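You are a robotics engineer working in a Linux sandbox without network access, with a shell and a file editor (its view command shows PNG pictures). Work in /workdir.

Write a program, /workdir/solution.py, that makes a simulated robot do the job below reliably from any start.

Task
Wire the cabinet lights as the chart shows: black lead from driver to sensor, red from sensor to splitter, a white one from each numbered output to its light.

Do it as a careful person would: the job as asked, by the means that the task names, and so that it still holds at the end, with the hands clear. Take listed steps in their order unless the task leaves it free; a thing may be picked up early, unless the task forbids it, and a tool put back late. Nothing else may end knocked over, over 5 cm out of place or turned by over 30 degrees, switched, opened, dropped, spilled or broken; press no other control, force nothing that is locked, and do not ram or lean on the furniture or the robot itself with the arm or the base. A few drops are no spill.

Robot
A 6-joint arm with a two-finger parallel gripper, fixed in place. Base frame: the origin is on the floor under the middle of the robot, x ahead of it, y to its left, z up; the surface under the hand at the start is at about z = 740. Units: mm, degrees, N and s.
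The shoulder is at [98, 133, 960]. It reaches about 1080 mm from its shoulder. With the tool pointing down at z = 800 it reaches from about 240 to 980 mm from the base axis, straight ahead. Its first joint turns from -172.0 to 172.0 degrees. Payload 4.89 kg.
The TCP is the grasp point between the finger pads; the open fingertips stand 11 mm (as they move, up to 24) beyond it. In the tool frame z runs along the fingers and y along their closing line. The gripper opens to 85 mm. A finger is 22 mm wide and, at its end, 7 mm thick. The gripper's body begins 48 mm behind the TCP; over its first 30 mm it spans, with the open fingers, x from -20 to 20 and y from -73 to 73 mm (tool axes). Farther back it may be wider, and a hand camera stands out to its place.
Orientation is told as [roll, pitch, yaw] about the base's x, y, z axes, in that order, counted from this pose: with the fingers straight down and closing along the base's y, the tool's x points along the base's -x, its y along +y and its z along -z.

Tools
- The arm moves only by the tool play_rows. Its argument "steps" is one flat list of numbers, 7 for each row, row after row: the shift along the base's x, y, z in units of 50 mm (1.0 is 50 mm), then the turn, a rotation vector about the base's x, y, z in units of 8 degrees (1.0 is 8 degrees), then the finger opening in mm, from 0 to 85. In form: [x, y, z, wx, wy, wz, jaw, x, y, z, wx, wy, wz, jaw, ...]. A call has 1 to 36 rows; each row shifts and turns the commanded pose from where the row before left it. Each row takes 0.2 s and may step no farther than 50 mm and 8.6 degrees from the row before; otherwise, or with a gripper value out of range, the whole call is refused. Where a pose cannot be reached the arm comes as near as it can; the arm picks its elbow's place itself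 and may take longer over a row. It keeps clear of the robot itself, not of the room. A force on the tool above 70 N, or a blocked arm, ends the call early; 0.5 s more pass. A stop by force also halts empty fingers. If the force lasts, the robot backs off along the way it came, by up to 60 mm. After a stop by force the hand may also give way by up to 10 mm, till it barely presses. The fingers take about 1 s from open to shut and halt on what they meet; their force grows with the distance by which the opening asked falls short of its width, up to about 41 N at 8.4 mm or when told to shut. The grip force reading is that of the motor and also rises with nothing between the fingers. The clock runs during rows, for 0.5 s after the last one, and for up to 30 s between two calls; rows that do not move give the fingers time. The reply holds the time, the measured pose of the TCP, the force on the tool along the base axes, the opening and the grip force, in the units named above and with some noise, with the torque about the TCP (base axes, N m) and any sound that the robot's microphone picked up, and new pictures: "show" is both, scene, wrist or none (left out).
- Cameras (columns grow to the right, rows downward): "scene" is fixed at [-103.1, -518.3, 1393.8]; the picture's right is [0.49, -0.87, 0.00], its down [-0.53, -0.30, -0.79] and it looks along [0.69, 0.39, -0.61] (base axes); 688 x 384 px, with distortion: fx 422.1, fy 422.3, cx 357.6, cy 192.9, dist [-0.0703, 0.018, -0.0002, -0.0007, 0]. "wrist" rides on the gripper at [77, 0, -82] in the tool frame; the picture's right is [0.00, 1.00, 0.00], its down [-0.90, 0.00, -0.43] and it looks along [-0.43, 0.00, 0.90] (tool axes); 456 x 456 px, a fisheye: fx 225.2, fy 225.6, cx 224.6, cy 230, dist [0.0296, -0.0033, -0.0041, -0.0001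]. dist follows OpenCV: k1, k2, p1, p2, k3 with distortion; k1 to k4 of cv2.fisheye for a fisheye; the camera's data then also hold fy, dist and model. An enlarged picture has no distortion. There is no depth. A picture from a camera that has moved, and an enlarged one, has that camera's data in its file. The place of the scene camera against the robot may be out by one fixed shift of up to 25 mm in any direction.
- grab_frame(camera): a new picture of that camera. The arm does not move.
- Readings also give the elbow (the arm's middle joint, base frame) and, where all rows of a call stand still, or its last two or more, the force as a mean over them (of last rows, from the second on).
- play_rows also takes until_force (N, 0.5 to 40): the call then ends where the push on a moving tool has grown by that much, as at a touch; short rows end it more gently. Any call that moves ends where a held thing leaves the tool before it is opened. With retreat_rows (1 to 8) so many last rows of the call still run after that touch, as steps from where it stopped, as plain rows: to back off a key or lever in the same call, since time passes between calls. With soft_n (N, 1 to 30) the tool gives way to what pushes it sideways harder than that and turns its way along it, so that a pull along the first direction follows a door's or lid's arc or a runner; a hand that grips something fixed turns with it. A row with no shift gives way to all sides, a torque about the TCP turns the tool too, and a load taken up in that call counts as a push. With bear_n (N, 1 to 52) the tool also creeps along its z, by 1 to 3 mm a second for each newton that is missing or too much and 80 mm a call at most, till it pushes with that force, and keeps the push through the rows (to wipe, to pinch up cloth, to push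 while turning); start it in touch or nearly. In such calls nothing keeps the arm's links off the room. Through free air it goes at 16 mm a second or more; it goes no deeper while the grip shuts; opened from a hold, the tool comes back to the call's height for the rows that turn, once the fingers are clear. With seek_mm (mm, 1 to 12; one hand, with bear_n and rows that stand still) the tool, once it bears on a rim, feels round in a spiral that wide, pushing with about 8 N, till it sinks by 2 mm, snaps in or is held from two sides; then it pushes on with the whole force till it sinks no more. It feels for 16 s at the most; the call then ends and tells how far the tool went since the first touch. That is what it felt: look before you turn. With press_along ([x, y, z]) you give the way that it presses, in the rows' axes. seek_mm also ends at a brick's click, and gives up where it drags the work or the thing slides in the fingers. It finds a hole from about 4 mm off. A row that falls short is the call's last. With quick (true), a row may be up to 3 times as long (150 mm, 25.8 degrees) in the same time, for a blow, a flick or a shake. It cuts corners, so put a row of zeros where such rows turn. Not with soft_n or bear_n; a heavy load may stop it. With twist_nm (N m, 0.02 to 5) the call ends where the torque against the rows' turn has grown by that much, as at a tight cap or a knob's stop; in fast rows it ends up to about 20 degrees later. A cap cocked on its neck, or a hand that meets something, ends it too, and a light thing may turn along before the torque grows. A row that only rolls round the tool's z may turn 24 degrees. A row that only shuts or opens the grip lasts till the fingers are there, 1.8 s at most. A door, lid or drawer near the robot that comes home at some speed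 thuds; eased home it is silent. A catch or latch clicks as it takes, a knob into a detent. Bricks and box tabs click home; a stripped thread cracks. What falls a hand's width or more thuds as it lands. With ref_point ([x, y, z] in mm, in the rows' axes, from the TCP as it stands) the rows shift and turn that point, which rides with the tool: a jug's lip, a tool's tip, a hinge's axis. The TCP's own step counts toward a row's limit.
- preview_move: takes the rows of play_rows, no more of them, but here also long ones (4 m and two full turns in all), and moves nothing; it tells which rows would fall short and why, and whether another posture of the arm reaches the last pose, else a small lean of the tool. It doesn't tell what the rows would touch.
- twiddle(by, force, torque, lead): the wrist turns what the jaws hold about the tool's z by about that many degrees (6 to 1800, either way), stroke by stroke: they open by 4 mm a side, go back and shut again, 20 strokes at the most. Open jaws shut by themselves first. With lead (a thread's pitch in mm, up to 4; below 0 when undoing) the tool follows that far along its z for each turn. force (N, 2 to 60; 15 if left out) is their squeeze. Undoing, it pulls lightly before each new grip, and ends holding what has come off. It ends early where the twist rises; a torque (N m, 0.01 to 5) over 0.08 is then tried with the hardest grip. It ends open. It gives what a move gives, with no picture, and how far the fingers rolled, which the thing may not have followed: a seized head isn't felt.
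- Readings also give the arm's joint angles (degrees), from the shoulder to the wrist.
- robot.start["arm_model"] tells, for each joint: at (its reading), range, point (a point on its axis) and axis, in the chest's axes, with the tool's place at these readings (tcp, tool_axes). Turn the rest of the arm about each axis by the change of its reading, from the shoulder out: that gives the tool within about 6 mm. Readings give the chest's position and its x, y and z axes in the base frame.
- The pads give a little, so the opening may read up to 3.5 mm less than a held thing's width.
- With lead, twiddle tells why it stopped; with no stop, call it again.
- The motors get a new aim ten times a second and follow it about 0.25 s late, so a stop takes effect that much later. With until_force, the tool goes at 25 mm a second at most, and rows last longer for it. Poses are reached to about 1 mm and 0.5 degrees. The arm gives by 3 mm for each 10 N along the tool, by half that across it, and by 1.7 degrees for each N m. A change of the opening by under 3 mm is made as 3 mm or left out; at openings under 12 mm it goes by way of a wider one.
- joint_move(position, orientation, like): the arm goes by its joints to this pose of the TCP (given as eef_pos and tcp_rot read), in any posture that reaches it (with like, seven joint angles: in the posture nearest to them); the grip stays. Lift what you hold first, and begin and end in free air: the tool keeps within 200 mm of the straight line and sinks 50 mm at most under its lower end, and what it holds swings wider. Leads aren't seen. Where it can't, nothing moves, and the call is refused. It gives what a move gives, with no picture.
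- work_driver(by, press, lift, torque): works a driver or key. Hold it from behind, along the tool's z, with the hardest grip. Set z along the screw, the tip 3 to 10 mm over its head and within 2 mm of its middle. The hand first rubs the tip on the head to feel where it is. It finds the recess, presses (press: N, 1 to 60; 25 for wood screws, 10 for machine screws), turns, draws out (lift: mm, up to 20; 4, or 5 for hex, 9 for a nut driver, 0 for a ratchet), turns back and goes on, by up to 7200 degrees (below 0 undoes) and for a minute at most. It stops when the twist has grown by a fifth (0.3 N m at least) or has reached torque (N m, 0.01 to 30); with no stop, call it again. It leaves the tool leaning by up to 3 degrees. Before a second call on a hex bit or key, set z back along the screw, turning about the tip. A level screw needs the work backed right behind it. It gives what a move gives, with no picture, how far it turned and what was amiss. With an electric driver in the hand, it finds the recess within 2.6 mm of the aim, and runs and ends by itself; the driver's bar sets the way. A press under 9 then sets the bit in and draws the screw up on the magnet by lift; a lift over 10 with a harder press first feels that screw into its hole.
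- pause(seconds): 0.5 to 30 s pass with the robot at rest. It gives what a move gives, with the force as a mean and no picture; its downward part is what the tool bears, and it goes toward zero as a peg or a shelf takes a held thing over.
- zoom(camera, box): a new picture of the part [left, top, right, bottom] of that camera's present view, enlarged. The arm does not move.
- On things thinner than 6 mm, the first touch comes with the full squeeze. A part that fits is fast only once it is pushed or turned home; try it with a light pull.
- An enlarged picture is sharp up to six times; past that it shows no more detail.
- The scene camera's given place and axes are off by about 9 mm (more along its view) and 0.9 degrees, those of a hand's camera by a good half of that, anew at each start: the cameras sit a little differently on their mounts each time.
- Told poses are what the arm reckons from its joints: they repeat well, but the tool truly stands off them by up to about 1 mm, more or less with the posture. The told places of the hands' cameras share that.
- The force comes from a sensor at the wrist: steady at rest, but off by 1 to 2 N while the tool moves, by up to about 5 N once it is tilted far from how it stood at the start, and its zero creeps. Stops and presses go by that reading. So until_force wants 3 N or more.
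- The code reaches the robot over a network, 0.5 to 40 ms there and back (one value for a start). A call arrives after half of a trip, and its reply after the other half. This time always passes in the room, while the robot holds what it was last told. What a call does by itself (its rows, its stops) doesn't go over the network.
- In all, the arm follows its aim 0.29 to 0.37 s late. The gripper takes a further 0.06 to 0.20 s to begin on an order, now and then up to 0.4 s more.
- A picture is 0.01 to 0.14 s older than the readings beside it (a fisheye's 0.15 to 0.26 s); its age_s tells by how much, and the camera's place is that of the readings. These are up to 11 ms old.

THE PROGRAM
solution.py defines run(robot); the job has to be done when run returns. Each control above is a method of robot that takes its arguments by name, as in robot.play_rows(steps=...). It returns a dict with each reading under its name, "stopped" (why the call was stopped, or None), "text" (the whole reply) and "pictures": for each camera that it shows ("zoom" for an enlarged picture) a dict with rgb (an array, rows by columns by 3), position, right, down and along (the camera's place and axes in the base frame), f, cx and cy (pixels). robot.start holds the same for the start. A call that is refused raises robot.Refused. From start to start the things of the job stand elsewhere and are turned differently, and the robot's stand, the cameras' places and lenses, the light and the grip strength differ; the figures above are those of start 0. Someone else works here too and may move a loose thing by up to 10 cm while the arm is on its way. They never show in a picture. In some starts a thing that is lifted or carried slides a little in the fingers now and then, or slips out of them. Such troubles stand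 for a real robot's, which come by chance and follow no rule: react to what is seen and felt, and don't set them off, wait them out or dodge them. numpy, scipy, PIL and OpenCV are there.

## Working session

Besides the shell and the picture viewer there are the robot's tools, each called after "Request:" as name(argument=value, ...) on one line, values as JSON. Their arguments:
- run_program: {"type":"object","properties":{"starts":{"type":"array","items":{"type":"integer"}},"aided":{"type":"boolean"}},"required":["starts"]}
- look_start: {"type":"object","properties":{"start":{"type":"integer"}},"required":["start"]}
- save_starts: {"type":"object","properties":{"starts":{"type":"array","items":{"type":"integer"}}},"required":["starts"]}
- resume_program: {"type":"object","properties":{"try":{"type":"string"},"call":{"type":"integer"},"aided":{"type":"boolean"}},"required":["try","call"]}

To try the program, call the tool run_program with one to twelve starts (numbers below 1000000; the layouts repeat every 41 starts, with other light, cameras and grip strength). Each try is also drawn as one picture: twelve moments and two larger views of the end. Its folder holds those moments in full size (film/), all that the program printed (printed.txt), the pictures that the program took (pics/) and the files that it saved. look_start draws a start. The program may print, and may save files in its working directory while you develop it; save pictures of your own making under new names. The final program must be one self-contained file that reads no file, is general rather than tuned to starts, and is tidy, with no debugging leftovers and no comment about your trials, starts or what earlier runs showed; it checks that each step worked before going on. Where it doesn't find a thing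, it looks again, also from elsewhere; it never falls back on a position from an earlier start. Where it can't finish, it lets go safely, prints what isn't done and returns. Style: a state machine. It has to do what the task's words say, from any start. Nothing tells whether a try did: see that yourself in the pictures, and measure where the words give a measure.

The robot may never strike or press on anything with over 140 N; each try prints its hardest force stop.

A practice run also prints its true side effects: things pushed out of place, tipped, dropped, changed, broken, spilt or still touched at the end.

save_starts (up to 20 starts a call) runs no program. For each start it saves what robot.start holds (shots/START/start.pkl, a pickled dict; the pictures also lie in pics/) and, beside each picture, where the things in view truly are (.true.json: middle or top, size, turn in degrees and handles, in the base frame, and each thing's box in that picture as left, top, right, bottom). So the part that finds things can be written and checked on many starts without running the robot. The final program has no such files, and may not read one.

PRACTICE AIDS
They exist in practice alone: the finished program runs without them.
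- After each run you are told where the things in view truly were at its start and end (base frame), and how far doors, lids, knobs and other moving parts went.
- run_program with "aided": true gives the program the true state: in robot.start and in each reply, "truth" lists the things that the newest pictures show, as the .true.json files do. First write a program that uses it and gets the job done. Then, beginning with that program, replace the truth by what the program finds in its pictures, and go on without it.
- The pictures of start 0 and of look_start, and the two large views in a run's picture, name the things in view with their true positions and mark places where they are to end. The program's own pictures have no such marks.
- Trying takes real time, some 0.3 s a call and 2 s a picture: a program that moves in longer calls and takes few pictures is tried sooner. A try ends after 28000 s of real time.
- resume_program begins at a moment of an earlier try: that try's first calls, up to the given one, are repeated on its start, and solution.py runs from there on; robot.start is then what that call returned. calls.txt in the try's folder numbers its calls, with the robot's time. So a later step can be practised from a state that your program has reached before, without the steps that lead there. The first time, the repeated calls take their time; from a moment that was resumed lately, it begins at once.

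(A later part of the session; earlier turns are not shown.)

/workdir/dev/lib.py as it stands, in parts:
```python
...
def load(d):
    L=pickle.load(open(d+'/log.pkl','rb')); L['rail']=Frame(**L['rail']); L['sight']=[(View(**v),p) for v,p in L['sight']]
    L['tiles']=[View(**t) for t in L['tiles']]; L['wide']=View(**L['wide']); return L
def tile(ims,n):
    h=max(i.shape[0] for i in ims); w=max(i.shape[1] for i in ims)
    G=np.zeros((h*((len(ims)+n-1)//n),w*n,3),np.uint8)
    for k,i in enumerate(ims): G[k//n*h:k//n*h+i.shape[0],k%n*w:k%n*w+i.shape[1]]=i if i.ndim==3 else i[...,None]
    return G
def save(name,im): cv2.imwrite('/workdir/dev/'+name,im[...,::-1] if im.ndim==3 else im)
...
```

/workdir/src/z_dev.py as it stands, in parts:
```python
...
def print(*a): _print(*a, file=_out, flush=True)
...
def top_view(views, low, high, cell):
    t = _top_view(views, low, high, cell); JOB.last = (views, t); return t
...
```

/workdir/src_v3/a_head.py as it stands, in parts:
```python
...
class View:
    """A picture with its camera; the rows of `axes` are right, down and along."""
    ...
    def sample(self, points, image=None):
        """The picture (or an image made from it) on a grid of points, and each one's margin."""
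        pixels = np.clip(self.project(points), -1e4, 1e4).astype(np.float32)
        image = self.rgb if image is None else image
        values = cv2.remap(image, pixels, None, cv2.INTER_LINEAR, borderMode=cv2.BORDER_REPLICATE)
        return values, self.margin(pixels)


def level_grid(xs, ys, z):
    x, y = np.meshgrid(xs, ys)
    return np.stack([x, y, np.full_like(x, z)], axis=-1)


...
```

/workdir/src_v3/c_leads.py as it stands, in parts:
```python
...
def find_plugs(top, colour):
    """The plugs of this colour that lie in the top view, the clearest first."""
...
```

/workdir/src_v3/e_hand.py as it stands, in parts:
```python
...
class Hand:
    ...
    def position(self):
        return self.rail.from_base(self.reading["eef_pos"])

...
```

```bash
cd /workdir; cat src/f_plan.py src/e_hand.py
```

```text
# ---------------------------------------------------------------- choosing holds

class Grasp(Enum):
    """What the fingers close on, with its width."""
    FLANKS = 14.0
    ENDS = 26.0
    CABLE = 3.2


@dataclass
class Hold:
    """A way to hold a lead, at `run` mm from one of its plugs.

    `offset` is the tool's place ahead and to the left of the point, `tilt` its turn, roll and pitch;
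    `seat` is the tool's angles at the socket, if the plug can be pushed in with this hold.
    """
    kind: Grasp
    plug: Plug
    point: np.ndarray
    heading: float
    cost: float
    jaw: float
    gap: float
    offset: tuple = (0.0, 0.0)
    tilt: tuple = (0.0, 0.0, 0.0)
    run: float = 0.0
    seat: np.ndarray = None

    @property
    def length(self):
        """How much of the lead hangs from this hold."""
        return CABLE_LENGTH[self.plug.colour] + 2 * SLEEVE - self.run

    def pose(self):
        """The tool's pose; over a lying lead its lowest corner stays `gap` above the table."""
        angles = np.array([self.heading, 0.0, 0.0]) + self.tilt
        axes = tool_axes(angles)
        lowest = abs(axes[2]) @ [6.0, self.jaw / 2 + 7.0, 5.0] + 5.0 * (1 + axes[2, 2]) * (self.tilt[2] != 0)
        back = BITE + (0.0 if self.plug.socket else (lowest + self.gap - self.point[2]) / -axes[2, 2])
        return self.point + self.offset @ unit(self.heading + np.array([0.0, 90.0])) - back * axes[:, 2], angles


def lead_line(plug, step=3.0):
    """A lead from the pin of this plug on: points, their distance from that plug, and their radii."""
    corners = np.vstack([plug.at(np.array([20.0, 0.0])), plug.cable, plug.mate.at(np.array([0.0, 20.0]))])
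    runs = np.r_[0.0, np.cumsum(np.linalg.norm(np.diff(corners, axis=0), axis=1))] - 20.0
    run = np.arange(-20.0, runs[-1], step)
    to_plug = np.minimum(abs(run), abs(run - runs[-2]))
    points = np.stack([np.interp(run, runs, column) for column in corners.T], axis=1)
    return points, run, np.select([to_plug < 7.0, to_plug < 22.0], [7.5, 4.0], CABLE_Z)


class Bench:
    """The leads as last seen, and what the hand can do among them."""

    def __init__(self, hand, top, plugs, attempts):
        self.hand, self.top, self.plugs, self.attempts = hand, top, plugs, np.reshape(attempts, (-1, 3))
        self.lines = {plug: lead_line(plug) for plug in plugs}
        self.solids = {plug: self.solid(plug) for plug in plugs if plugs.index(plug) < plugs.index(plug.mate)}
        self.loops = np.vstack([solid for plug, solid in self.solids.items() if plug.wired] + [FAR_AWAY])
        self.arches = self.loops[self.loops[:, 2] > 12.0]
        self.face = np.array([(x, 0.0, z, 1.0) for x in np.arange(*RAIL_ENDS, 5.0)
                              for z in np.linspace(2.0, RAIL_HEIGHT, 6)])

    def solid(self, plug):
        """Where a lead may be, as rows of x, y, z and radius; one look leaves a loop's height in doubt."""
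        points, runs, radii = self.lines[plug]
        if not plug.wired:
            return np.c_[points, radii]
        doubt = np.minimum(points[:, 2], 12.0) if plug.colour == "white" else 50.0
        doubt = doubt * ramp(np.minimum(runs, runs[-1] - 20.0 - runs), 20.0, 80.0)
        heights = np.maximum(points[:, 2] + np.outer([-0.5, 0.0, 0.5, 1.0], doubt), CABLE_Z)
        return np.vstack([np.c_[self.top.locate(self.top.project(points), z), radii] for z in heights])

    def other_leads(self, plug):
        return np.vstack([solid for p, solid in self.solids.items() if plug not in (p, p.mate)] + [FAR_AWAY])

    def things_around(self, plug, run):
        """Whatever the fingers must miss when they take this plug's lead at `run` mm from the plug."""
        points, runs, radii = self.lines[plug]
        things = np.vstack([self.face, self.other_leads(plug), np.c_[points, radii][abs(runs - run) > 26.0]])
        return things[np.linalg.norm(things[:, :2] - points[np.argmin(abs(runs - run)), :2], axis=1) < 110.0]

    @staticmethod
    def room(things, position, angles, jaw):
        """The least distance between the gripper and these things; cables in the air yield to its flare."""
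        x, y, z = ((things[:, :3] - position) @ tool_axes(angles)).T
        flare = np.where((things[:, 2] > 12.0) & (things[:, 3] == CABLE_Z), 0.3, 1.0)
        wide = 11.0 + 0.3 * flare * np.maximum(-z - 15.0, 0)
        thick = jaw / 2 + 7.0 + 0.49 * flare * np.maximum(14.0 - z, 0)
        gaps = np.max([abs(x) - wide, abs(y) - thick, z - BITE - 5.0], axis=0) - things[:, 3]
        return gaps.min(initial=99.0)

    def best_of(self, holds, held):
        """The cheapest of these holds that is within reach and has room.

        Places already tried cost more, and so do leads that the `held` points would hook when they rise.
        """
        if not holds:
            return None
        plug, best = holds[0].plug, None
        things = self.things_around(plug, holds[0].run)
        for hold in sorted(holds, key=lambda h: h.cost):
            if best and best.cost <= hold.cost:
                break
            position, angles = hold.pose()
            room = self.room(things, position, angles, hold.jaw)
            if room > 0.8 and self.hand.reaches(position - np.outer([0.0, HOVER], tool_axes(angles)[:, 2]), angles):
                apart = np.linalg.norm(self.attempts - position, axis=1)
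                hold.cost += (0.25 * max(0.0, (1.5 if hold.gap > 4 else 4.0) - room)
                              + 0.8 * np.sum(apart < 5.0) + 1.2 * np.sum(apart < 25.0))
                best = hold if not best or hold.cost < best.cost else best
        if best:
            best.cost += (1.2 * (nearest(held, self.other_leads(plug)).min() < 5.0)
                          + 2.0 * (nearest(held, self.loops).min() < 6.0)
                          + 5.0 * ramp(-nearest(held, self.arches).min(), -15.0, -3.0))
        return best

    def plug_hold(self, plug, seating):
        """A hold on a lying plug; for `seating`, one that leaves its front free for the socket."""
        alongs, turns, pitches = (((-2.5, -5, -8), (0,), (0, -12, -22)) if seating
                                  else ((0, -6, 6, -12, 12), (0, 180), (0, -15, 15, -25, 25)))
        holds = [Hold(Grasp.FLANKS, plug, plug.position, plug.heading,
                      0.04 * abs(along) + 0.06 * abs(roll) + 0.03 * abs(pitch) + 0.15 * gap + 0.04 * (26 - jaw)
                      + turn / 400, jaw, gap, (along, 0.0), (turn, roll, pitch))
                 for jaw, along, turn, pitch in itertools.product((26.0, 20.0), alongs, turns, pitches)
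                 for roll, gap in ((0, 2.0), (0, 5.5), (-10, 1.5), (10, 1.5), (-18, 1.0), (18, 1.0))]
        holds += [Hold(Grasp.ENDS, plug, plug.position, plug.heading, 2.2 + 0.1 * abs(aside) + 0.03 * abs(pitch),
                       36.0, 9.0, (0.0, aside), (turn, 0, pitch))
                  for aside, turn, pitch in itertools.product((0, -3, 3, -6, 6), (90, -90), (0, -12, 12, -20, 20))
                  if not seating]
        return self.best_of(holds if plug.score else [], plug.at(np.arange(-12.0, 25.0, 4.0)))

    def cable_holds(self, plug):
        """Holds on the cable, from this plug to the middle of its lead."""
        points, runs, _ = self.lines[plug]
        return [self.best_of([Hold(Grasp.CABLE, plug, points[i], heading_of(points[i - 2] - points[i + 2]),
                                   2.0 + 0.015 * runs[i] + 0.08 * abs(pitch) + turn / 400, 14.0, 0.0,
                                   tilt=(turn, 0, pitch), run=runs[i])
                              for turn in (0, 180) for pitch in (0, -15, 15)], points[i - 5:i + 6])
                for i in np.flatnonzero((runs > 38.0) & (runs < runs[-1] / 2))[::5]
                if points[i, 2] < 5.0 and points[i, 1] > TABLE_EDGE + 10]

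    def seated_hold(self, plug, socket):
        """A hold on a plug that is in a socket, to bring it to this one."""
        hold = Hold(Grasp.FLANKS, plug, plug.position, FACING, 0.0, 26.0, 0.0, (-4.0, 0.0))
        angles = self.seat_angles(hold, plug.socket)
        return replace(hold, tilt=(0.0, 0.0 if angles is None else angles[1], 0.0), seat=self.seat_angles(hold, socket))

    def seating_hold(self, plug, socket):
        """A hold on a lying plug with which the arm can push it into this socket."""
        hold = self.plug_hold(plug, seating=True)
        seat = self.seat_angles(hold, socket) if hold else None
        return None if seat is None else replace(hold, seat=seat)

    def seat_angles(self, hold, socket):
        """The tool's angles with the held plug in this socket; it leans over if it has to."""
        position, angles = hold.pose()
        offset = (position - hold.point) @ tool_axes(angles)
        for roll in (0, 10, -10, 18, -18, 25, -25, 32, -32, 40, -40):
            angles = np.array([FACING, roll, hold.tilt[2]])
            home = [SOCKET_X[socket], -BODY, SOCKET_Z] + tool_axes(angles) @ offset
            if self.hand.reaches(home + np.array([[0, 8, 0], [0, -50, 0], [0, -50, 20]]), angles):
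                return angles
        return None

    def first_hold(self, colour, socket):
        """The best hold on a loose lead: for this socket if it can be, or else to lay the lead in the clear.

        A lead can wait if the white loops will leave one of its plugs free; they fill the table from the right.
        """
        loose = [plug for plug in self.plugs if plug.colour == colour and not plug.socket and not plug.mate.socket]
        seating = {plug: self.seating_hold(plug, socket) for plug in loose}
        easy = [plug for plug in loose if seating[plug] and seating[plug].cost < 3.0]
        options = []
        for plug in loose:
            points, runs, _ = self.lines[plug]
            ends = [end for end in (plug, plug.mate) if end in easy]
            cost = (4.0 * (1 - plug.score) + 6.0 * any(end.position[0] < 215.0 for end in ends)
                    - 1.5 * ramp(max(plug.position[0], plug.mate.position[0]), 450.0, 700.0)
                    + 2.0 * ramp(-runs[nearest(points, self.loops) < 4.0].min(initial=999.0), -200.0, 0.0))
            holds = [seating[plug]]
            if not ends:
                holds += [self.plug_hold(plug, seating=False)] + ([] if easy else self.cable_holds(plug))
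            options += [(cost + hold.cost + 2.5 * (hold.seat is None), hold) for hold in holds if hold]
        return min(options, key=lambda option: option[0], default=(0.0, None))[1]

    def tail_spots(self, hold, socket, tried):
        """Places for the far plug of a lead that is laid towards this socket, and what speaks against each."""
        x, side = SOCKET_X[socket], -1.0 if hold.plug.colour == "white" else 1.0
        spots = level_grid(x + side * np.arange(90.0, 500.0, 15.0), np.arange(-215.0, -109.0, 15.0), 0.0).reshape(-1, 3)
        slack = hold.length - 76.0 - np.linalg.norm(spots - [x, -BODY - SLEEVE, 0.0], axis=1)
        others = self.other_leads(hold.plug)
        tall = np.vstack([others[others[:, 2] + others[:, 3] > 10.0], self.loops])
        middles = spots + np.multiply.outer([0.15, 0.3], [x, -170.0, 0.0] - spots)
        costs = ((slack / np.where(slack > 0, 55.0, 18.0)) ** 2 + ((spots[:, 1] + 165.0) / 50.0) ** 2
                 + 1.2 * ramp(-nearest(spots, others), -40.0, 0.0) + 6.0 * ramp(-nearest(spots, tall), -80.0, -15.0)
                 + 2.0 * ramp(-nearest(middles, self.arches).min(axis=0), -30.0, 0.0)
                 + sum(3.0 * ramp(-np.linalg.norm(spots - spot, axis=1), -70.0, 0.0) for spot in tried))
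        return spots, costs

    def corner(self, plug, socket):
        """The turning point on the way of a lead's second plug, in front of the loops that it has to pass."""
        x = SOCKET_X[socket]
        between = self.arches[(self.arches[:, 0] > plug.position[0] - 10.0) & (self.arches[:, 0] < x - 30.0), 1]
        return np.array([x, between.min(initial=-85.0 if plug.colour == "white" else -35.0) - 30.0, CARRY_Z])


# ---------------------------------------------------------------- carrying a lead

class Route:
    """Finds how the tool has to stand on the way of a held lead.

    A stop is x, y, z and a share: 0 if the held part is to be there, 1 if the cable is to hang there.
    """

    def __init__(self, hand, hold, grip):
        self.hand, self.grip, self.axes = hand, grip, tool_axes(STANCES)
        self.trail = self.axes @ (-unit(hold.heading) @ hand.axes)

    def stances(self, stop):
        """For each stance at this stop: the held point, the last joint's angle, and how awkward it is."""
        points = stop[:3] - stop[3] * HANG * self.trail * [1, 1, 0]
        spare, twist = self.hand.posture(points + self.axes @ self.grip, STANCES)
        lean = np.degrees(np.arccos(-self.axes[:, 2, 2]))
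        costs = (0.5 * np.maximum(25.0 - spare, 0) + np.maximum(abs(twist) - 155.0, 0)
                 + np.maximum(lean - 25.0 - stop[2] / 5.0, 0) + (STANCES[:, 1] / 20.0) ** 2
                 + ((self.trail[:, 2] + 0.5 * ramp(stop[2], 100.0, 250.0)) / 0.4) ** 2
                 + stop[3] * (wrap(heading_of(-self.trail) - FACING) / 40.0) ** 2)
        return points, twist, costs

    def through(self, corners, last):
        """For each leg between the corners its poses (held point, angles); the last one leads on to `last`."""
        def wrist(twist, angles):
            return np.c_[twist / 30.0, angles[..., 1] / 15.0, angles[..., 2] / 20.0]

        hand, total, stages = self.hand, np.zeros(1), []
        before = wrist(hand.posture(hand.position, hand.angles)[1], hand.angles)
        for leg, (start, end) in enumerate(zip(corners, corners[1:])):
            for stop in np.linspace(start, end, int(np.linalg.norm(end - start) / 70.0) + 2)[1:]:
                points, twist, costs = self.stances(stop)
                steps = total[:, None] + cdist(before, wrist(twist, STANCES), "sqeuclidean")
                stages.append((leg, points, steps.argmin(axis=0)))
                total, before = steps.min(axis=0) + costs, wrist(twist, STANCES)
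        if last is not None:
            goal = wrist(hand.posture(corners[-1, :3] + tool_axes(last) @ self.grip, last)[1], last)
            total += 4.0 * cdist(before, goal, "sqeuclidean")[:, 0]
        index, legs = total.argmin(), [[] for _ in corners[1:]]
        for leg, points, parents in reversed(stages):
            legs[leg].insert(0, (points[index], STANCES[index]))
            index = parents[index]
        return legs

    def plan(self, start, hold, socket, spots, costs):
        """The spot for the tail, the poses that draw the lead up, and those that lay it down from there."""
        top = hold.length + 65.0
        best = np.argsort(costs)[:90]
        spot = spots[min(best, key=lambda i: costs[i] + 0.5 * self.stances(np.r_[spots[i, :2], top, 1.0])[2].min())]
        inward = np.clip(SURVEY_EYES[0, 0] - start[0], -0.4 * top, 0.4 * top) * (hold.plug.colour == "white")
        corners = np.array([[*start, 0.0], [start[0] + inward, np.clip(start[1], -190.0, -100.0), top, 0.0],
                            [*spot[:2], top, 1.0], [*spot[:2], hold.length - 5.0, 1.0],
                            [SOCKET_X[socket], -140.0 if hold.seat is None else -75.0, 90.0, 0.0]])
        up, across, sink, down = self.through(corners, hold.seat)
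        return spot, (up, across, sink + down)


# ---------------------------------------------------------------- the arm and its camera

class Hand:
    """Moves the tool and takes pictures, all in the rail frame."""

    def __init__(self, robot):
        self.robot = robot
        self.reading = robot.start
        self.rail = Frame()
        self.mount = np.zeros(6)
        self.jaw = 85.0
        self.heard = ""             # the sounds of the last move
        self.popped = False         # whether a plug has been heard to come out
        self.lens = View.of(robot.start["pictures"]["wrist"])
        position, axes = np.array(self.reading["eef_pos"], float), self._told_attitude() @ TOOL_DOWN
        self.lens = replace(self.lens, position=(self.lens.position - position) @ axes, axes=self.lens.axes @ axes)
        self._aim_at_reading()

    def _told_attitude(self):
        return Rotation.from_euler("xyz", self.reading["tcp_rot"], degrees=True).as_matrix()

    def _aim_at_reading(self):
        self._aim = np.array(self.reading["eef_pos"], float)
        self._aim_angles = Rotation.from_matrix(self._told_attitude()).as_euler("ZXY", degrees=True)
        joints = self.reading["joint angles"]
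        wound = joints[0] - joints[-1]
        self._aim_angles[0] = wound + wrap(self._aim_angles[0] - wound)

    @property
    def position(self):
        return self.rail.from_base(self.reading["eef_pos"])

    @property
    def axes(self):
        return self.rail.axes.T @ self._told_attitude() @ TOOL_DOWN

    @property
    def aim(self):
        return self.rail.from_base(self._aim)

    @property
    def angles(self):
        return self._aim_angles - [self.rail.heading, 0.0, 0.0]

    @property
    def force(self):
        return np.array(self.reading.get("mean force", self.reading["wrist_force"])) @ self.rail.axes

    @property
    def width(self):
        return self.reading["width"]

    def posture(self, positions, angles):
        """The room to spare (mm) and the last joint's angle, for the tool in these poses.

        The room ends where the arm is stretched out, folded up or against the mast on its stand.
        """
        axes = self.rail.axes @ tool_axes(angles)
        nose, along = -axes[..., 0], axes[..., 2]
        wrist = self.rail.to_base(positions) - 242.0 * along - ARM_ROOT
        radius = np.maximum(np.hypot(wrist[..., 0], wrist[..., 1]), 135.0)
        swing = heading_of(wrist) - np.degrees(np.arcsin(134.0 / radius))
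        ahead, side = unit(swing), unit(swing + 90)
        link = np.cross(along, side)
        square = np.linalg.norm(link, axis=-1) + 1e-9
        arm = wrist - 134.0 * side - 100.0 * link / square[..., None]
        span = np.linalg.norm(arm, axis=-1)
        bend = np.arccos(np.clip((425.0 ** 2 + span ** 2 - 392.0 ** 2) / (850.0 * span), -1, 1))
        elbow = 425.0 * np.cos(np.arctan2(arm[..., 2], np.sum(arm * ahead, axis=-1)) + bend)
        to_mast = np.hypot(np.maximum(elbow - ahead @ MAST + 5.0, 0), side @ MAST - 7.0)
        spare = np.min([803.0 - span, span - 200.0, radius - 150.0, 300.0 * (square - 0.55),
                        2.0 * (to_mast - 157.0)], axis=0)
        twist = np.arctan2(np.sum(along * np.cross(link, nose), axis=-1), np.sum(link * nose, axis=-1))
        return spare, np.degrees(twist)

    def reaches(self, positions, angles):
        spare, twist = self.posture(positions, angles)
        return bool(np.all(spare > 0) and np.all(abs(twist) < 163.0))

    def move(self, position=None, angles=None, jaw=None, step=40.0, turn=7.5, rest=0, **limits):
        """Go straight to a pose, `step` mm a row; tell whether the move ran to its end."""
        self.jaw = self.jaw if jaw is None else float(jaw)
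        goal = self._aim if position is None else self.rail.to_base(position)
        goal_angles = self._aim_angles
        if angles is not None:
            twist = self.posture(self.rail.from_base(goal), angles)[1]
            wound = np.degrees(np.arctan2(goal[1], goal[0] - 60.0)) - 10.0 - twist
            goal_angles = np.array([wound + wrap(angles[0] + self.rail.heading - wound), *angles[1:]])
        shift, change = goal - self._aim, goal_angles - self._aim_angles
        count = int(max(1, np.ceil(np.linalg.norm(shift) / step), np.ceil(np.linalg.norm(change) / turn)))
        stages = Rotation.from_euler("ZXY", np.linspace(self._aim_angles, goal_angles, count + 1), degrees=True)
        turns = (stages[1:] * stages[:-1].inv()).as_rotvec(degrees=True)
        rows = [[*shift / count / 50.0, *w / 8.0, self.jaw] for w in turns] + [[0.0] * 6 + [self.jaw]] * rest
        self.heard = ""
        for first in range(0, len(rows), 36):
            self.reading = self.robot.play_rows(steps=np.ravel(rows[first:first + 36]).tolist(), **limits)
            self.heard += str(self.reading.get("heard", ""))
            self.popped |= "pop" in self.heard
            if self.reading["stopped"] or "out of reach" in self.reading["text"]:
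                self._aim_at_reading()
                return False
        self._aim, self._aim_angles = goal, goal_angles
        return True

    def settle(self, position=None, angles=None, **options):
        """Move in free air and come to rest; later moves count from where the tool is measured."""
        arrived = self.move(position, angles, rest=2, **options)
        self._aim_at_reading()
        return arrived

    def camera(self):
        """The hand camera as it stands now, in the rail frame."""
        lens = self.lens.seated(self.mount)
        return replace(lens, position=self.position + self.axes @ lens.position, axes=lens.axes @ self.axes.T)

    def corrected(self, view):
        return view.seated(self.mount).within(self.rail)

    def wide(self):
        return View.of(self.robot.grab_frame(camera="wrist")["pictures"]["wrist"])

    def zoom(self, points):
        """An enlarged picture, as told, that takes in these points."""
        camera, lens = self.camera(), self.lens
        q = (np.reshape(points, (-1, 3)) - camera.position) @ camera.axes.T
        flat = q[:, :2] / np.maximum(q[:, 2:], 0.3 * np.linalg.norm(q, axis=1, keepdims=True))
        window = np.r_[flat.min(axis=0), flat.max(axis=0)]

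        def spanned(box):
            corners = (np.array(list(itertools.product(box[0::2], box[1::2]))) - lens.centre) / lens.focal
            bent = np.linalg.norm(corners, axis=1, keepdims=True) + 1e-9
            corners = corners / bent * np.tan(np.minimum(bent / (1 + lens.dist[0] * bent ** 2), 1.4))
            return np.r_[corners.min(axis=0), corners.max(axis=0)]

        size = np.array(lens.rgb.shape[1::-1], float)
        pixels = camera.project(np.reshape(points, (-1, 3)))
        box = least_squares(lambda b: spanned(b) - window, np.r_[pixels.min(axis=0), pixels.max(axis=0)]).x
        middle = np.clip((box[:2] + box[2:]) / 2, 14, size - 14)
        half = np.maximum(abs(box[2:] - box[:2]) / 2, 12)
        box = np.clip(np.r_[middle - half, middle + half], 0, np.r_[size, size])
        return View.of(self.robot.zoom(camera="wrist", box=box.tolist())["pictures"]["zoom"])

    def look_from(self, eye, heading=FACING, pitch=0.0):
        """Bring the camera to this point."""
        angles = (heading, 0.0, pitch)
        return self.settle(eye - tool_axes(angles) @ self.lens.seated(self.mount).position, angles)
```

```bash
cd /workdir; cat src/c_leads.py src/z_dev.py; cat dev/brief.sh dev/odd.sh dev/lib.py dev/ed.py
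```

```text
# ---------------------------------------------------------------- seeing the leads

@dataclass(eq=False)
class Plug:
    """A plug by the middle of its body; `cable` runs from its sleeve to that of its mate.

    `reverse` is the same plug read the other way round, where the picture allows that too;
    `margin` tells how much better this mate fits than any other.
    """
    colour: str
    position: np.ndarray
    heading: float
    score: float = 1.0
    socket: str = ""
    reverse: "Plug" = None
    mate: "Plug" = None
    cable: np.ndarray = None
    margin: float = 0.0

    @classmethod
    def seated(cls, colour, socket):
        return cls(colour, np.array([SOCKET_X[socket], -BODY, SOCKET_Z]), FACING, socket=socket)

    @property
    def wired(self):
        return bool(self.socket and self.mate.socket)

    def at(self, along):
        return self.position + np.multiply.outer(along, unit(self.heading))


def lead_masks(rgb, table):
    """How black, red and white each pixel is, judged against the wood around it."""
    def spread(image):
        small = cv2.resize(image, None, fx=0.125, fy=0.125, interpolation=cv2.INTER_AREA)
        return cv2.resize(blur(small, 4) + 0.02 * blur(small, 16), image.shape[1::-1])

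    log = np.log(blur(rgb.astype(np.float32), 0.7) + 8.0)
    warm, ruddy = log[..., 0] - log[..., 2], log[..., 0] - log[..., 1]
    wood = table & (warm > np.percentile(warm[table], 70) - 0.2) & (ruddy < np.median(ruddy[table]) + 0.2)
    wood = wood.astype(np.float32)
    r, g, b = np.moveaxis(log - spread(log * wood[..., None]) / (spread(wood)[..., None] + 1e-9), -1, 0)
    grey, dark = ramp(b - r, 0.08, 0.28), ramp(-g, 0.25, 0.55)
    black = cv2.dilate(grey * dark, cv2.getStructuringElement(cv2.MORPH_CROSS, (3, 3)))
    sheen = cv2.morphologyEx(black, cv2.MORPH_CLOSE, np.ones((27, 27), np.uint8)) * grey * ramp(-g, -0.15, 0.05)
    return np.stack([np.maximum(black, sheen), ramp(r - g, 0.15, 0.45), grey * (1 - np.maximum(dark, sheen))], axis=-1)


def top_view(views, low, high, cell):
    """Pictures taken from one point, joined into one of the table as seen straight down.

    Its channels tell how black, red and white a spot is, and whether it was seen.
    """
    grid = level_grid(np.arange(low[0], high[0], cell), np.arange(high[1], low[1], -cell), 0.0)
    table = (grid[..., 1] > TABLE_EDGE + 3) & (grid[..., 1] < -2)
    table[:, [0, -1]] = False
    image = np.zeros(grid.shape[:2] + (4,), np.float32)
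    deepest = np.zeros(grid.shape[:2])
    for view in views:
        rgb, margin = view.sample(grid)
        better = table & (margin > deepest)
        if better.sum() > 100:
            image[better, :3], image[better, 3] = lead_masks(rgb, table & (margin > 0))[better], 1.0
            deepest[better] = margin[better]
    eye = views[0].position
    return View(image, eye, np.diag([1.0, -1.0, -1.0]), np.full(2, eye[2] / cell),
                np.array([eye[0] - low[0], high[1] - eye[1]]) / cell, "pinhole", np.zeros(0))


def plug_fit(top, own, poses):
    """How well a lying plug explains the mask `own`, for each pose (x, y, heading, added width)."""
    centre = np.c_[poses[:, :2], np.full(len(poses), PLUG_Z)]
    ahead, left = unit(poses[:, 2]), unit(poses[:, 2] + 90)
    slant = (centre - top.position) / (top.position[2] - PLUG_Z)
    lean_x, lean_y = (np.sum(slant * axis, axis=1, keepdims=True) for axis in (ahead, left))
    long, wide = (half + 5 * abs(lean) + 2 * np.hypot(1, lean) for half, lean in ((11, lean_x), (5, lean_y)))
    wide = wide + np.clip(poses[:, 3:], -1.0, 3.0)

    def mean(x, y):
        x, y = np.broadcast_arrays(x + 0 * long, y)
        return top.sample(centre[:, None] + x[..., None] * ahead[:, None] + y[..., None] * left[:, None], own)[0].mean(1)

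    run, side = np.repeat([-8.0, -4.0, 0.0, 4.0, 8.0], 2), np.tile([-1.0, 1.0], 5)
    run = run + 5 * lean_x * side * np.clip(3 * lean_y, -1, 1)
    end, corner = np.repeat([-1.0, 1.0], 2), np.tile([-1.0, 1.0], 2)
    drift = 5 * lean_y * end * np.clip(3 * lean_x, -1, 1)
    flanks = mean(run, side * (wide - 1.3)), mean(run, side * (wide + 1.3))
    ends = (mean(end * (long - 1.3), 4.0 * corner + drift),
            mean(end * (long + 1.5), (5.6 - 0.6 * end) * corner + drift))
    sleeve = mean(np.array([-20.0, -20.0, -22.0, -26.0, -29.0, -32.0]), np.array([-2.5, 2.5, 0, 0, 0, 0]))
    beyond = mean(np.array([26.0, 29.0, 32.0]), 0.0)
    body = mean(np.tile([-9.0, -3.0, 3.0, 9.0], 2), np.repeat([-2.5, 2.5], 4))
    return (0.4 * flanks[0] - 0.3 * flanks[1] + 0.3 * ends[0] - 0.25 * ends[1]
            + 0.3 * sleeve - 0.15 * beyond + 0.5 * (body - 1) - 0.02 * abs(poses[:, 3]))


def find_plugs(top, colour):
    """The plugs of this colour that lie in the top view, the clearest first."""
    cell = top.position[2] / top.focal[0]
    own, seen = top.rgb[..., COLOURS.index(colour)], top.rgb[..., 3]
    own = cv2.morphologyEx(own, cv2.MORPH_CLOSE, np.ones((int(2 / cell) | 1,) * 2, np.uint8))
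    solid = (own > 0.4) | (seen < 0.5) & (blur(own, 4 / cell) > 0.15)
    depth = cv2.distanceTransform(solid.astype(np.uint8), cv2.DIST_L2, 5) * cell * (own > 0.4)
    stride = int(round(2.0 / cell))
    spots = top.locate(np.argwhere(depth[::stride, ::stride] > 4.5)[:, ::-1] * stride, PLUG_Z)
    if not len(spots):
        return []
    own = blur(own + 0.5 * (1 - seen), 0.6 / cell)
    poses = np.array([(x, y, heading, 0.0) for x, y, _ in spots for heading in range(-180, 180, 10)])
    scores = np.concatenate([plug_fit(top, own, part) for part in np.array_split(poses, len(poses) // 20000 + 1)])
    nudges = np.array(list(itertools.product((-1, 0, 1), (-1, 0, 1), (-5, 0, 5), (-1, 0, 1))), float)

    def settle(pose):
        for size in (2.0, 1.0, 1.0, 0.5, 0.5, 0.25):
            fits = plug_fit(top, own, pose + size * nudges)
            pose = pose + size * nudges[fits.argmax()]
        return Plug(colour, np.array([pose[0], pose[1], PLUG_Z]), wrap(pose[2]), float(fits.max()))

    plugs = []
    while scores.max() > 0.3:
        pose = poses[scores.argmax()]
        plug, reverse = sorted((settle(pose), settle(pose + [0, 0, 180, 0])), key=lambda p: -p.score)
        plug.reverse = reverse if reverse.score > plug.score - 0.25 else None
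        plugs.append(plug)
        offsets = poses[:, :2] - pose[:2]
        scores[(abs(offsets @ unit(pose[2])[:2]) < 20) & (abs(offsets @ unit(pose[2] + 90)[:2]) < 11)] = -1
    return sorted((p for p in plugs if p.score > 0.42), key=lambda p: -p.score)


def cable_costs(top, colour):
    """For each pixel, the cost of a step of this colour's cable through it."""
    cell = top.position[2] / top.focal[0]
    own, others = top.rgb[..., COLOURS.index(colour)], top.rgb[..., :3].sum(axis=-1)

    def depth(mask):
        return cv2.distanceTransform((mask > 0.5).astype(np.uint8), cv2.DIST_L2, 5) * cell

    on_own = 3.0 * (1 - np.minimum(blur(depth(own), 0.5 / cell) / 1.7, 1)) ** 2
    hidden = 0.6 + 2.4 * (1 - np.minimum(blur(depth(others), 0.5 / cell) / 1.7, 1)) ** 2
    unseen = np.linspace(0.9, 0.3, len(own))[:, None]
    return np.where(top.rgb[..., 3] > 0.5, np.minimum(on_own, hidden), unseen).astype(np.float32)


def droop(run, plug):
    """Height of a cable at this distance from a plug's sleeve."""
    share = np.clip(run / (135.0 if plug.socket else 30.0), 0, 1)
    return CABLE_Z + (plug.position[2] - CABLE_Z) * (1 - share * share * (3 - 2 * share))


def follow_cable(top, costs, plug, ends):
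    """Beam search along the cable of a plug: the cheapest way (cost, points) to each of the ends.

    The entry for None is the cheapest way of the lead's length, wherever it ends.
    """
    step, length = 5.0, CABLE_LENGTH[plug.colour]
    turns = np.array([-26.0, -17.0, -10.0, -4.5, 0.0, 4.5, 10.0, 17.0, 26.0])
    aside = np.arange(-4.5, 5.0, 1.5)
    points = plug.at(-SLEEVE) + aside[:, None] * unit(plug.heading + 90)
    headings, total = np.full(len(aside), plug.heading + 180.0), (aside / 3.0) ** 2
    stages, ways = [(points, None)], {}

    def way_to(index):
        way = []
        for stage_points, parents in reversed(stages):
            way.append(stage_points[index])
            index = index if parents is None else parents[index]
        return np.array(way[::-1])

    for run in np.arange(step, length + 45.0, step):
        headings = headings[:, None] + turns
        z = droop(run, plug)
        if ends and all(end.socket for end in ends):
            z = max(z, droop(length - run, ends[0]))
        rise = z - points[0, 2]
        moves = np.sqrt(step ** 2 - rise ** 2) * unit(headings) + rise * UP
        misfit = sum(top.sample(points[:, None] + share * moves, costs)[0] for share in (0.5, 1.0)) / 2
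        total = (total[:, None] + misfit + (turns / 22.0) ** 2).ravel()
        points, headings = (points[:, None] + moves).reshape(-1, 3), headings.ravel()
        order = np.argsort(total)
        order = order[total[order] < total[order[0]] + 20.0]
        cells = np.round(np.c_[points[order, :2] / 1.5, headings[order] % 360 / 9.0]).astype(np.int64)
        keep = order[np.sort(np.unique(cells @ [1 << 24, 1 << 8, 1], return_index=True)[1])[:1500]]
        points, headings, total = points[keep], headings[keep], total[keep]
        stages.append((points, keep // len(turns)))
        if run <= length < run + step:
            ways[None] = total[0], way_to(0)
        for end in ends if run > length - 60.0 else ():
            offsets = top.locate(top.project(end.at(-SLEEVE)), z) - points
            ahead, aside = offsets @ unit(end.heading), offsets @ unit(end.heading + 90)
            slack = 7.0 if plug.socket or end.socket else 5.0
            cost = (total + (aside / 3.0) ** 2 + (wrap(headings - end.heading) / 35.0) ** 2
                    + 0.5 * ((run + ahead - length) / slack) ** 2 + 99.0 * (abs(ahead - 3.0) > 3.5))
            if cost.min() < ways.get(end, (90.0,))[0]:
                ways[end] = cost.min(), np.vstack([way_to(cost.argmin()), end.at(-SLEEVE)])
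    return ways


def cheapest_pairs(plugs, count, prices, barred=None):
    """The cheapest `count` leads (total, pairs) from these plugs; a lead's second plug may be None."""
    @lru_cache(None)
    def solve(left, wanted):
        if not wanted or not left:
            return (np.inf if wanted or any(plug.socket for plug in left) else 0.0), ()
        first, rest = left[0], left[1:]
        options = [(np.inf, ()) if first.socket else solve(rest, wanted)]
        for other in rest + (None,):
            if (first, other) != barred:
                total, pairs = solve(tuple(plug for plug in rest if plug is not other), wanted - 1)
                options.append((total + prices[first, other], pairs + ((first, other),)))
        return min(options, key=lambda option: option[0])

    return solve(tuple(plugs), count)


def pair_up(top, costs, plugs, count, surcharge):
    """The plugs of `count` leads, each with its mate and cable, by the cheapest set of traced cables.

    `surcharge(a, b)` adds what is known of a pair from the moves so far.
    A mate that is out of sight is put at the end of its cable, with a score of zero.
    """
    readings = {reading: plug for plug in plugs for reading in (plug, plug.reverse) if reading}
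    traced = {}
    for start, plug in readings.items():
        ends = [end for end, other in readings.items() if other is not plug and not other.socket]
        for end, (cost, way) in follow_cable(top, costs, start, ends).items():
            other = readings.get(end)
            cost += 50.0 * (2.0 - start.score - end.score) if end else 50.0 * (1.0 - start.score) + 130.0
            if cost < traced.get((plug, other), (np.inf,))[0]:
                traced[plug, other], traced[other, plug] = (cost, start, way), (cost, end, way[::-1])
    prices = {(plug, None): traced[plug, None][0] for plug in plugs}
    for a, b in itertools.combinations(plugs, 2):
        untraced = np.inf if a.socket and b.socket else 90.0 + 130.0 * (2.0 - a.score - b.score)
        prices[a, b] = traced.get((a, b), (untraced,))[0] + surcharge(a, b)
    least, pairs = cheapest_pairs(plugs, min(count, len(plugs)), prices)
    found = []
    for a, b in pairs:
        margin = cheapest_pairs(plugs, len(pairs), prices, (a, b))[0] - least
        for plug, mate in ((a, b), (b, a)) if b else ((a, b),):
            _, reading, plug.cable = traced.get((plug, mate), traced[plug, None])
            plug.position, plug.heading, plug.mate, plug.margin = reading.position, reading.heading, mate, margin
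        if not b:
            heading = heading_of(a.cable[-1] - a.cable[-4])
            a.mate = Plug(a.colour, a.cable[-1] + SLEEVE * unit(heading), heading, 0.0, mate=a, cable=a.cable[::-1])
        found += [a, a.mate]
    return found




# ---- development hooks
import pickle, time, traceback
LOG = []; KEEP = []
_out = open('dev.txt', 'w'); _print = print
def print(*a): _print(*a, file=_out, flush=True)
def _d(v): return dict(v.__dict__)
_top_view = top_view
def top_view(views, low, high, cell):
    t = _top_view(views, low, high, cell); JOB.last = (views, t); return t
def _picture(job, n):
    views, top = job.last
    g = level_grid(np.arange(-250, 910, 0.8), np.arange(40, -300, -0.8), 0.0)
    best = np.full(g.shape[:2], -1e9); out = np.zeros(g.shape, np.uint8)
    for t in views:
        im, m = t.sample(g); k = m > best; out[k] = im[k]; best[k] = m[k]
    px = lambda P: ((top.locate(top.project(P), 0.0)[..., :2] - [-250, 40]) / [0.8, -0.8]).round().astype(np.int32)
    cols = [(0, 200, 255), (0, 255, 0), (255, 0, 255), (0, 0, 255), (255, 255, 0), (0, 128, 128)]
    for k, p in enumerate(job.bench.solids):
        cv2.polylines(out, [px(job.bench.lines[p][0])], False, cols[k % 6], 1)
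    cv2.putText(out, str(n), (5, 25), 0, 0.8, (255, 0, 0), 2)
    cv2.imwrite('top%02d.jpg' % n, out[..., ::-1])
def run(robot):
    global JOB
    job = JOB = Job(robot); hand = job.hand; state = State.FIND_RAIL; t0 = time.time()
    calls = [0]
    for name in ('play_rows', 'zoom', 'grab_frame', 'pause'):
        def counted(f=getattr(robot, name), name=name, **k):
            calls[0] += 1; r = f(**k)
            if name == 'play_rows' and (r['stopped'] or r.get('heard') or state in (State.PUSH_HOME, State.UNPLUG) or 'out of reach' in r['text']):
                print('      #%d' % calls[0], hand.rail.from_base(r['eef_pos']).round(1), (np.array(r.get('mean force', r['wrist_force'])) @ hand.rail.axes).round(1), r['width'], r.get('heard', ''), str(r['stopped'] or '').replace('the force on the tool changed by as much as','touch')[:90], r.get('out of reach, approached as far as the arm can', ''))
            return r
        setattr(hand, 'robot', hand.robot if hand.robot is not robot else type('R', (), {})())
        setattr(hand.robot, name, counted)
    try:
        while state is not State.DONE:
            if FORCE_POP and state is State.CHOOSE and len(job.seated) == 12 and FORCE_POP.pop() and job.rounds % 2: hand.popped = True
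            if state is State.CHOOSE and (job.rounds > CAP or time.time() - t0 > 3000): print('CAPPED'); state = State.FINISH
            if state is State.CHOOSE and job.rounds in FORCE_UNPLUG[int(abs(hand.mount[0]) * 1000) % len(FORCE_UNPLUG)]: job.tried['look'] = 2; [setattr(p, 'margin', 0.0) for p in job.bench.plugs]
            nxt = getattr(job, state.name.lower())()
            info = ''
            if state is State.CALIBRATE: info = str((hand.rail, hand.mount.round(2)))
            if state is State.SURVEY and nxt is State.CHOOSE:
                _picture(job, job.rounds)
                LOG.append(dict(kind='survey', n=job.rounds, views=[_d(v) for v in job.last[0]], seated=list(job.seated), rail=_d(hand.rail), spots={k: list(v) for k, v in job.spots.items()}, by=[p.position for p in job.bystanders], plugs=[(p.colour, p.socket, p.position, p.heading, p.score, id(p), id(p.mate), p.margin) for p in job.bench.plugs])); KEEP.append(job.bench.plugs)
                info = 'R%d ' % job.rounds + ' '.join('%s%s/%.0f' % (p.colour[0], '*' if p.socket and p.mate.socket else '%.2f' % min(p.score, p.mate.score), min(p.margin, 999)) for p in job.bench.solids)
            if state is State.CHOOSE and nxt is State.APPROACH:
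                h = job.hold; info = '%s%s | %s %s %s h%.0f c%.1f j%.0f g%.1f a%.0f,%.0f %s' % (job.socket, ' UNPLUG' if h.plug.socket else ' RELAY' if h.seat is None else '', h.kind.name.lower(), h.plug.colour[0], h.point[:2].round(), h.heading, h.cost, h.jaw, h.gap, *h.offset, h.tilt if any(h.tilt) else '') + (' run %.0f' % h.run if h.run else '')
            if state is State.CHOOSE and nxt is State.SURVEY: info = 'LOOK ' + ('c%.1f' % job.hold.cost if job.hold else 'none')
            if state is State.HOIST and nxt is State.LAY:
                info = 'exp %s hang %s' % (job.spot[:2].round().astype(int).tolist(), job.legs[1][-1][1].astype(int).tolist())
            if state is State.APPROACH and not job.hold.plug.socket:
                LOG.append(dict(kind='near', n=job.rounds, views=[_d(v) for v in job.last[0]], hold=(job.hold.kind.name, job.hold.plug.colour, job.hold.point, job.hold.heading)))
                info = '%s h%.0f' % (job.hold.point[:2].round(1), job.hold.heading)
            if state is State.TAKE: info = 'w%.1f z%.1f' % (hand.width, hand.position[2])
            if FILM and state in (State.HOIST, State.LAY): hand.robot.grab_frame(camera='scene')
            if info or nxt in (State.SURVEY, State.LET_GO, State.FINISH) and state is not State.LET_GO:
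                print('#%d %.0fs %s>%s %s' % (calls[0], hand.reading['clock'], state.name, nxt.name, info))
            state = nxt
    except Exception:
        traceback.print_exc(); print(traceback.format_exc())
    pickle.dump(LOG, open('log.pkl', 'wb'))
    print('END seated', len(job.seated), 'rounds', job.rounds)
    _print('END seated', len(job.seated), 'rounds', job.rounds, 'real %.0f' % (time.time() - t0))
FORCE_POP = []
FORCE_UNPLUG = [(), (), (2,), (6,), (10,)]
FILM = False
CAP = 26
#!/bin/sh
# brief.sh run [from] [to]
cut -c1-170 /workdir/runs/$1/dev.txt | awk -v a=${2:-0} -v b=${3:-999} '/SURVEY>CHOOSE R/{r=substr($4,2)+0} r>=a && r<=b' | grep -v "APPROACH>TAKE\|SHIFT>LET_GO\|PUSH_HOME>LET_GO\|CALIBRATE" | grep -v "^      #.*1[34]\.[0-9]   $" | sed 's/; the commanded.*//; s/(the readings.*//; s/SURVEY>CHOOSE //; s/CHOOSE>APPROACH //; s/(0.0, 0.0, 0.0)//; s/(0, 0, 0)//; s/stopped in row//' | awk '{ if ($3 ~ /^R[0-9]+$/) printf "\n%s", $0; else { if ($2 ~ /s$/) {$1="";$2=""}; gsub(/ +/," "); printf " ;%s", $0} } END{print ""}'
#!/bin/sh
# odd.sh RUN : rounds that were not a plain, first-time insertion
for d in /workdir/runs/$1*; do r=$(basename $d); echo "== $r"
/workdir/dev/brief.sh $r | awk '!(/snap/ && !/touch|left|row |pop|LET_GO|reach|\[[-0-9. ]*\] *$|UNPLUG|RELAY/) && !/FINISH/ && NF' | sed 's/b\*\/0 //; s/r\*\/0 //; s/w\*\/0 //g; s/was asked//g' | cut -c1-400
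done
import sys,pickle,glob,json,time
for f in sorted(glob.glob('/workdir/src/[a-g]_*.py')): exec(compile(open(f).read(),f,'exec'))
def load(d):
    L=pickle.load(open(d+'/log.pkl','rb')); L['rail']=Frame(**L['rail']); L['sight']=[(View(**v),p) for v,p in L['sight']]
    L['tiles']=[View(**t) for t in L['tiles']]; L['wide']=View(**L['wide']); return L
def tile(ims,n):
    h=max(i.shape[0] for i in ims); w=max(i.shape[1] for i in ims)
    G=np.zeros((h*((len(ims)+n-1)//n),w*n,3),np.uint8)
    for k,i in enumerate(ims): G[k//n*h:k//n*h+i.shape[0],k%n*w:k%n*w+i.shape[1]]=i if i.ndim==3 else i[...,None]
    return G
def save(name,im): cv2.imwrite('/workdir/dev/'+name,im[...,::-1] if im.ndim==3 else im)
def surveys(d): return {e['n']:e for e in pickle.load(open('/workdir/runs/%s/log.pkl'%d,'rb')) if e['kind']=='survey'}
def top_of(e): return top_view([View(**v) for v in e['views']],(-250.0,TABLE_EDGE-6),(910.0,6.0),0.5)
class _R: pass
def job_at(d,n):
    import geo
    e=surveys(d)[n]; r=_R(); r.start=geo.start(int(d.split('start')[1])%41); j=Job(r); j.hand.rail=Frame(**e['rail']); j.seated=set(e['seated']); j.spots=e.get('spots',{}); j.bystanders=[Plug('white',p,0.0) for p in e.get('by',[])]
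    top=top_of(e); j.bench=Bench(j.hand,top,[p for c in COLOURS for p in j.read_leads(top,c)],[]); return j,top
def sub(path, old, new):
    s=open(path).read(); assert s.count(old)==1,(path,old,s.count(old)); open(path,'w').write(s.replace(old,new))
def between(path,a,b,new):
    s=open(path).read(); i=s.index(a); j=s.index(b,i); open(path,'w').write(s[:i]+new+s[j:])
a,c,e,f,g,z=['/workdir/src/'+n+'.py' for n in 'a_head c_leads e_hand f_plan g_job z_dev'.split()]
```

```bash
cd /workdir; ls; dev/brief.sh 024_start167 2 13 | cut -c1-260
```

```text
__pycache__
build.sh
dev
pics
runs
shots
solution.py
src
src_v2
src_v3
start0

#60 92s R2 b0.81/116 r0.95/127 w0.55/107 w0.88/124 w0.78/119 w0.90/125 ; sensor in | flanks b [ 97. -145.] h34 c0.9 j26 g5.5 a-2,0 ; TAKE>SWING w14.0 z28.7 ; #76 [ 79.5 -14.5 58.8] [ 0.7 -11.1 -0.1] 14.0 snap 
#86 131s R3 b*/0 r0.95/127 w0.57/108 w0.89/124 w0.77/118 w0.89/125 ; sensor out | flanks r [ 575. -101.] h-1 c0.4 j26 g2.0 a-2,0 ; TAKE>HOIST w14.0 z26.0 ; HOIST>LAY exp [300, -140] hang [90, 0, -30] ; #116 [120.1 -15.4 56.2] [ 4.4 -15.1 2.7] 14.0 snap 
#126 200s R4 b*/0 r0.84/121 w0.58/109 w0.78/120 w0.88/124 w0.78/119 ; splitter in | flanks r [ 293. -140.] h64 c2.1 j26 g5.5 a-2,0 ; APPROACH>SURVEY [ 293.3 -139.7] h64
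#133 210s R5 b*/0 r0.42/100 w0.56/108 w0.78/120 w0.88/124 w0.77/119 ; splitter in | flanks r [ 293. -139.] h62 c3.5 j26 g5.5 a-8,0 ; APPROACH>SURVEY [ 293.3 -139.1] h62
#140 220s R6 b*/0 r0.21/90 w0.57/108 w0.78/120 w0.78/119 w0.88/124 ; CHOOSE>SURVEY LOOK c5.3
#145 228s R7 b*/0 r0.20/87 w0.51/105 w0.78/22 w0.74/117 w0.87/123 ; splitter in | flanks r [ 296. -139.] h78 c5.3 j26 g5.5 a-2,0 ; APPROACH>SURVEY [ 296.3 -139. ] h78
#152 239s R8 b*/0 r0.10/82 w0.52/106 w0.78/27 w0.75/117 w0.87/123 ; splitter in | flanks r [ 297. -139.] h78 c5.9 j26 g5.5 a-8,0 ; APPROACH>SURVEY [ 296.5 -139. ] h78
#159 250s R9 b*/0 r0.05/80 w0.51/106 w0.77/17 w0.74/117 w0.87/123 ; CHOOSE>SURVEY LOOK c8.4
#164 259s R10 b*/0 r0.06/81 w0.58/108 w0.72/116 w0.80/120 w0.92/127 ; splitter in | flanks r [ 290. -140.] h51 c7.8 j26 g5.5 a-5,0 ; APPROACH>SURVEY [ 290.1 -139.7] h51
#171 269s R11 b*/0 r0.03/79 w0.72/116 w0.57/108 w0.80/120 w0.92/126 ; sensor out UNPLUG | flanks r [120. -13.] h90 c0.0 j26 g0.0 a-4,0 ; TAKE>UNPLUG w14.0 z55.8 ; #176 [119.9 -70.5 55.6] [ 0.6 0.2 -0.4] 14.0 pop  ; HOIST>LAY exp [285, -185] hang [90, 0, -30] ;
#210 340s R12 b*/0 r0.93/124 w0.55/107 w0.89/124 w0.78/119 w0.90/125 ; splitter in | flanks r [ 268. -182.] h20 c0.9 j26 g5.5 a-2,0 ; TAKE>SWING w14.0 z28.8 ; #229 [200. -13. 58.4] [ 2.4 -36.5 6.6] 14.0 snap 
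#239 385s R13 b*/0 r*/0 w0.56/108 w0.89/124 w0.78/119 w0.89/125 ; light 4 | flanks w [718. -57.] h5 c0.4 j26 g2.0 a-2,0 ; TAKE>HOIST w14.0 z26.9 ; HOIST>LAY exp [270, -185] hang [90, 0, -30] ; #280 [705.1 -15.7 57.3] [ -0.1 -17.8 3.2] 14.0 snap 
```

```bash
cd /workdir/dev; cat > near.py <<'E'
from lib import *
ims=[]
for arg in sys.argv[1:]:
    d,ns=arg.split(':'); L=pickle.load(open('/workdir/runs/%s/log.pkl'%d,'rb'))
    for n in map(int,ns.split(',')):
        for e in L:
            if e['kind']=='near' and e['n']==n:
                v=View(**e['views'][0]); kind,colour,point,heading=e['hold']
                low,high=point[:2]-42,point[:2]+42
                top=top_view([v],low,high,0.5)
                ps=find_plugs(top,colour)
                print(d,n,point.round(1),round(float(heading)),[(p.position[:2].round(1).tolist(),round(float(p.heading)),round(p.score,2),p.reverse and round(p.reverse.score,2)) for p in ps], 'eye',v.position.round())
                g=level_grid(np.arange(low[0],high[0],0.28),np.arange(high[1],low[1],-0.28),0.0)
                ims+= [v.sample(g)[0], cv2.resize((top.rgb[...,:3]*255).astype(np.uint8),g.shape[1::-1])]
save('v.png',tile(ims,4))
E
python near.py 024_start167:4,7 024_start169:4,5 024_start173:7,10
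```

```text
024_start167 4 [ 293.3 -139.7    7. ] 64 [([295.7, -138.4], -92, 0.47, 0.46)] eye [ 260. -209.  190.]
024_start167 7 [ 296.3 -139.     7. ] 78 [([291.9, -137.4], 41, 0.53, 0.39)] eye [ 281. -215.  190.]
024_start169 4 [ 277.6 -155.9    7. ] 61 [([280.8, -153.9], -91, 0.47, 0.47)] eye [ 238. -223.  193.]
024_start169 5 [ 277.4 -155.1    7. ] 61 [([285.5, -153.3], 94, 0.6, 0.5)] eye [ 188. -194.  185.]
024_start173 7 [  78.1 -134.7    7. ] 176 [([77.9, -138.7], -4, 0.76, 0.71)] eye [ 86. -53. 199.]
024_start173 10 [  78.2 -135.     7. ] 176 [([77.7, -138.4], -4, 0.77, 0.7)] eye [ 87. -53. 199.]
```

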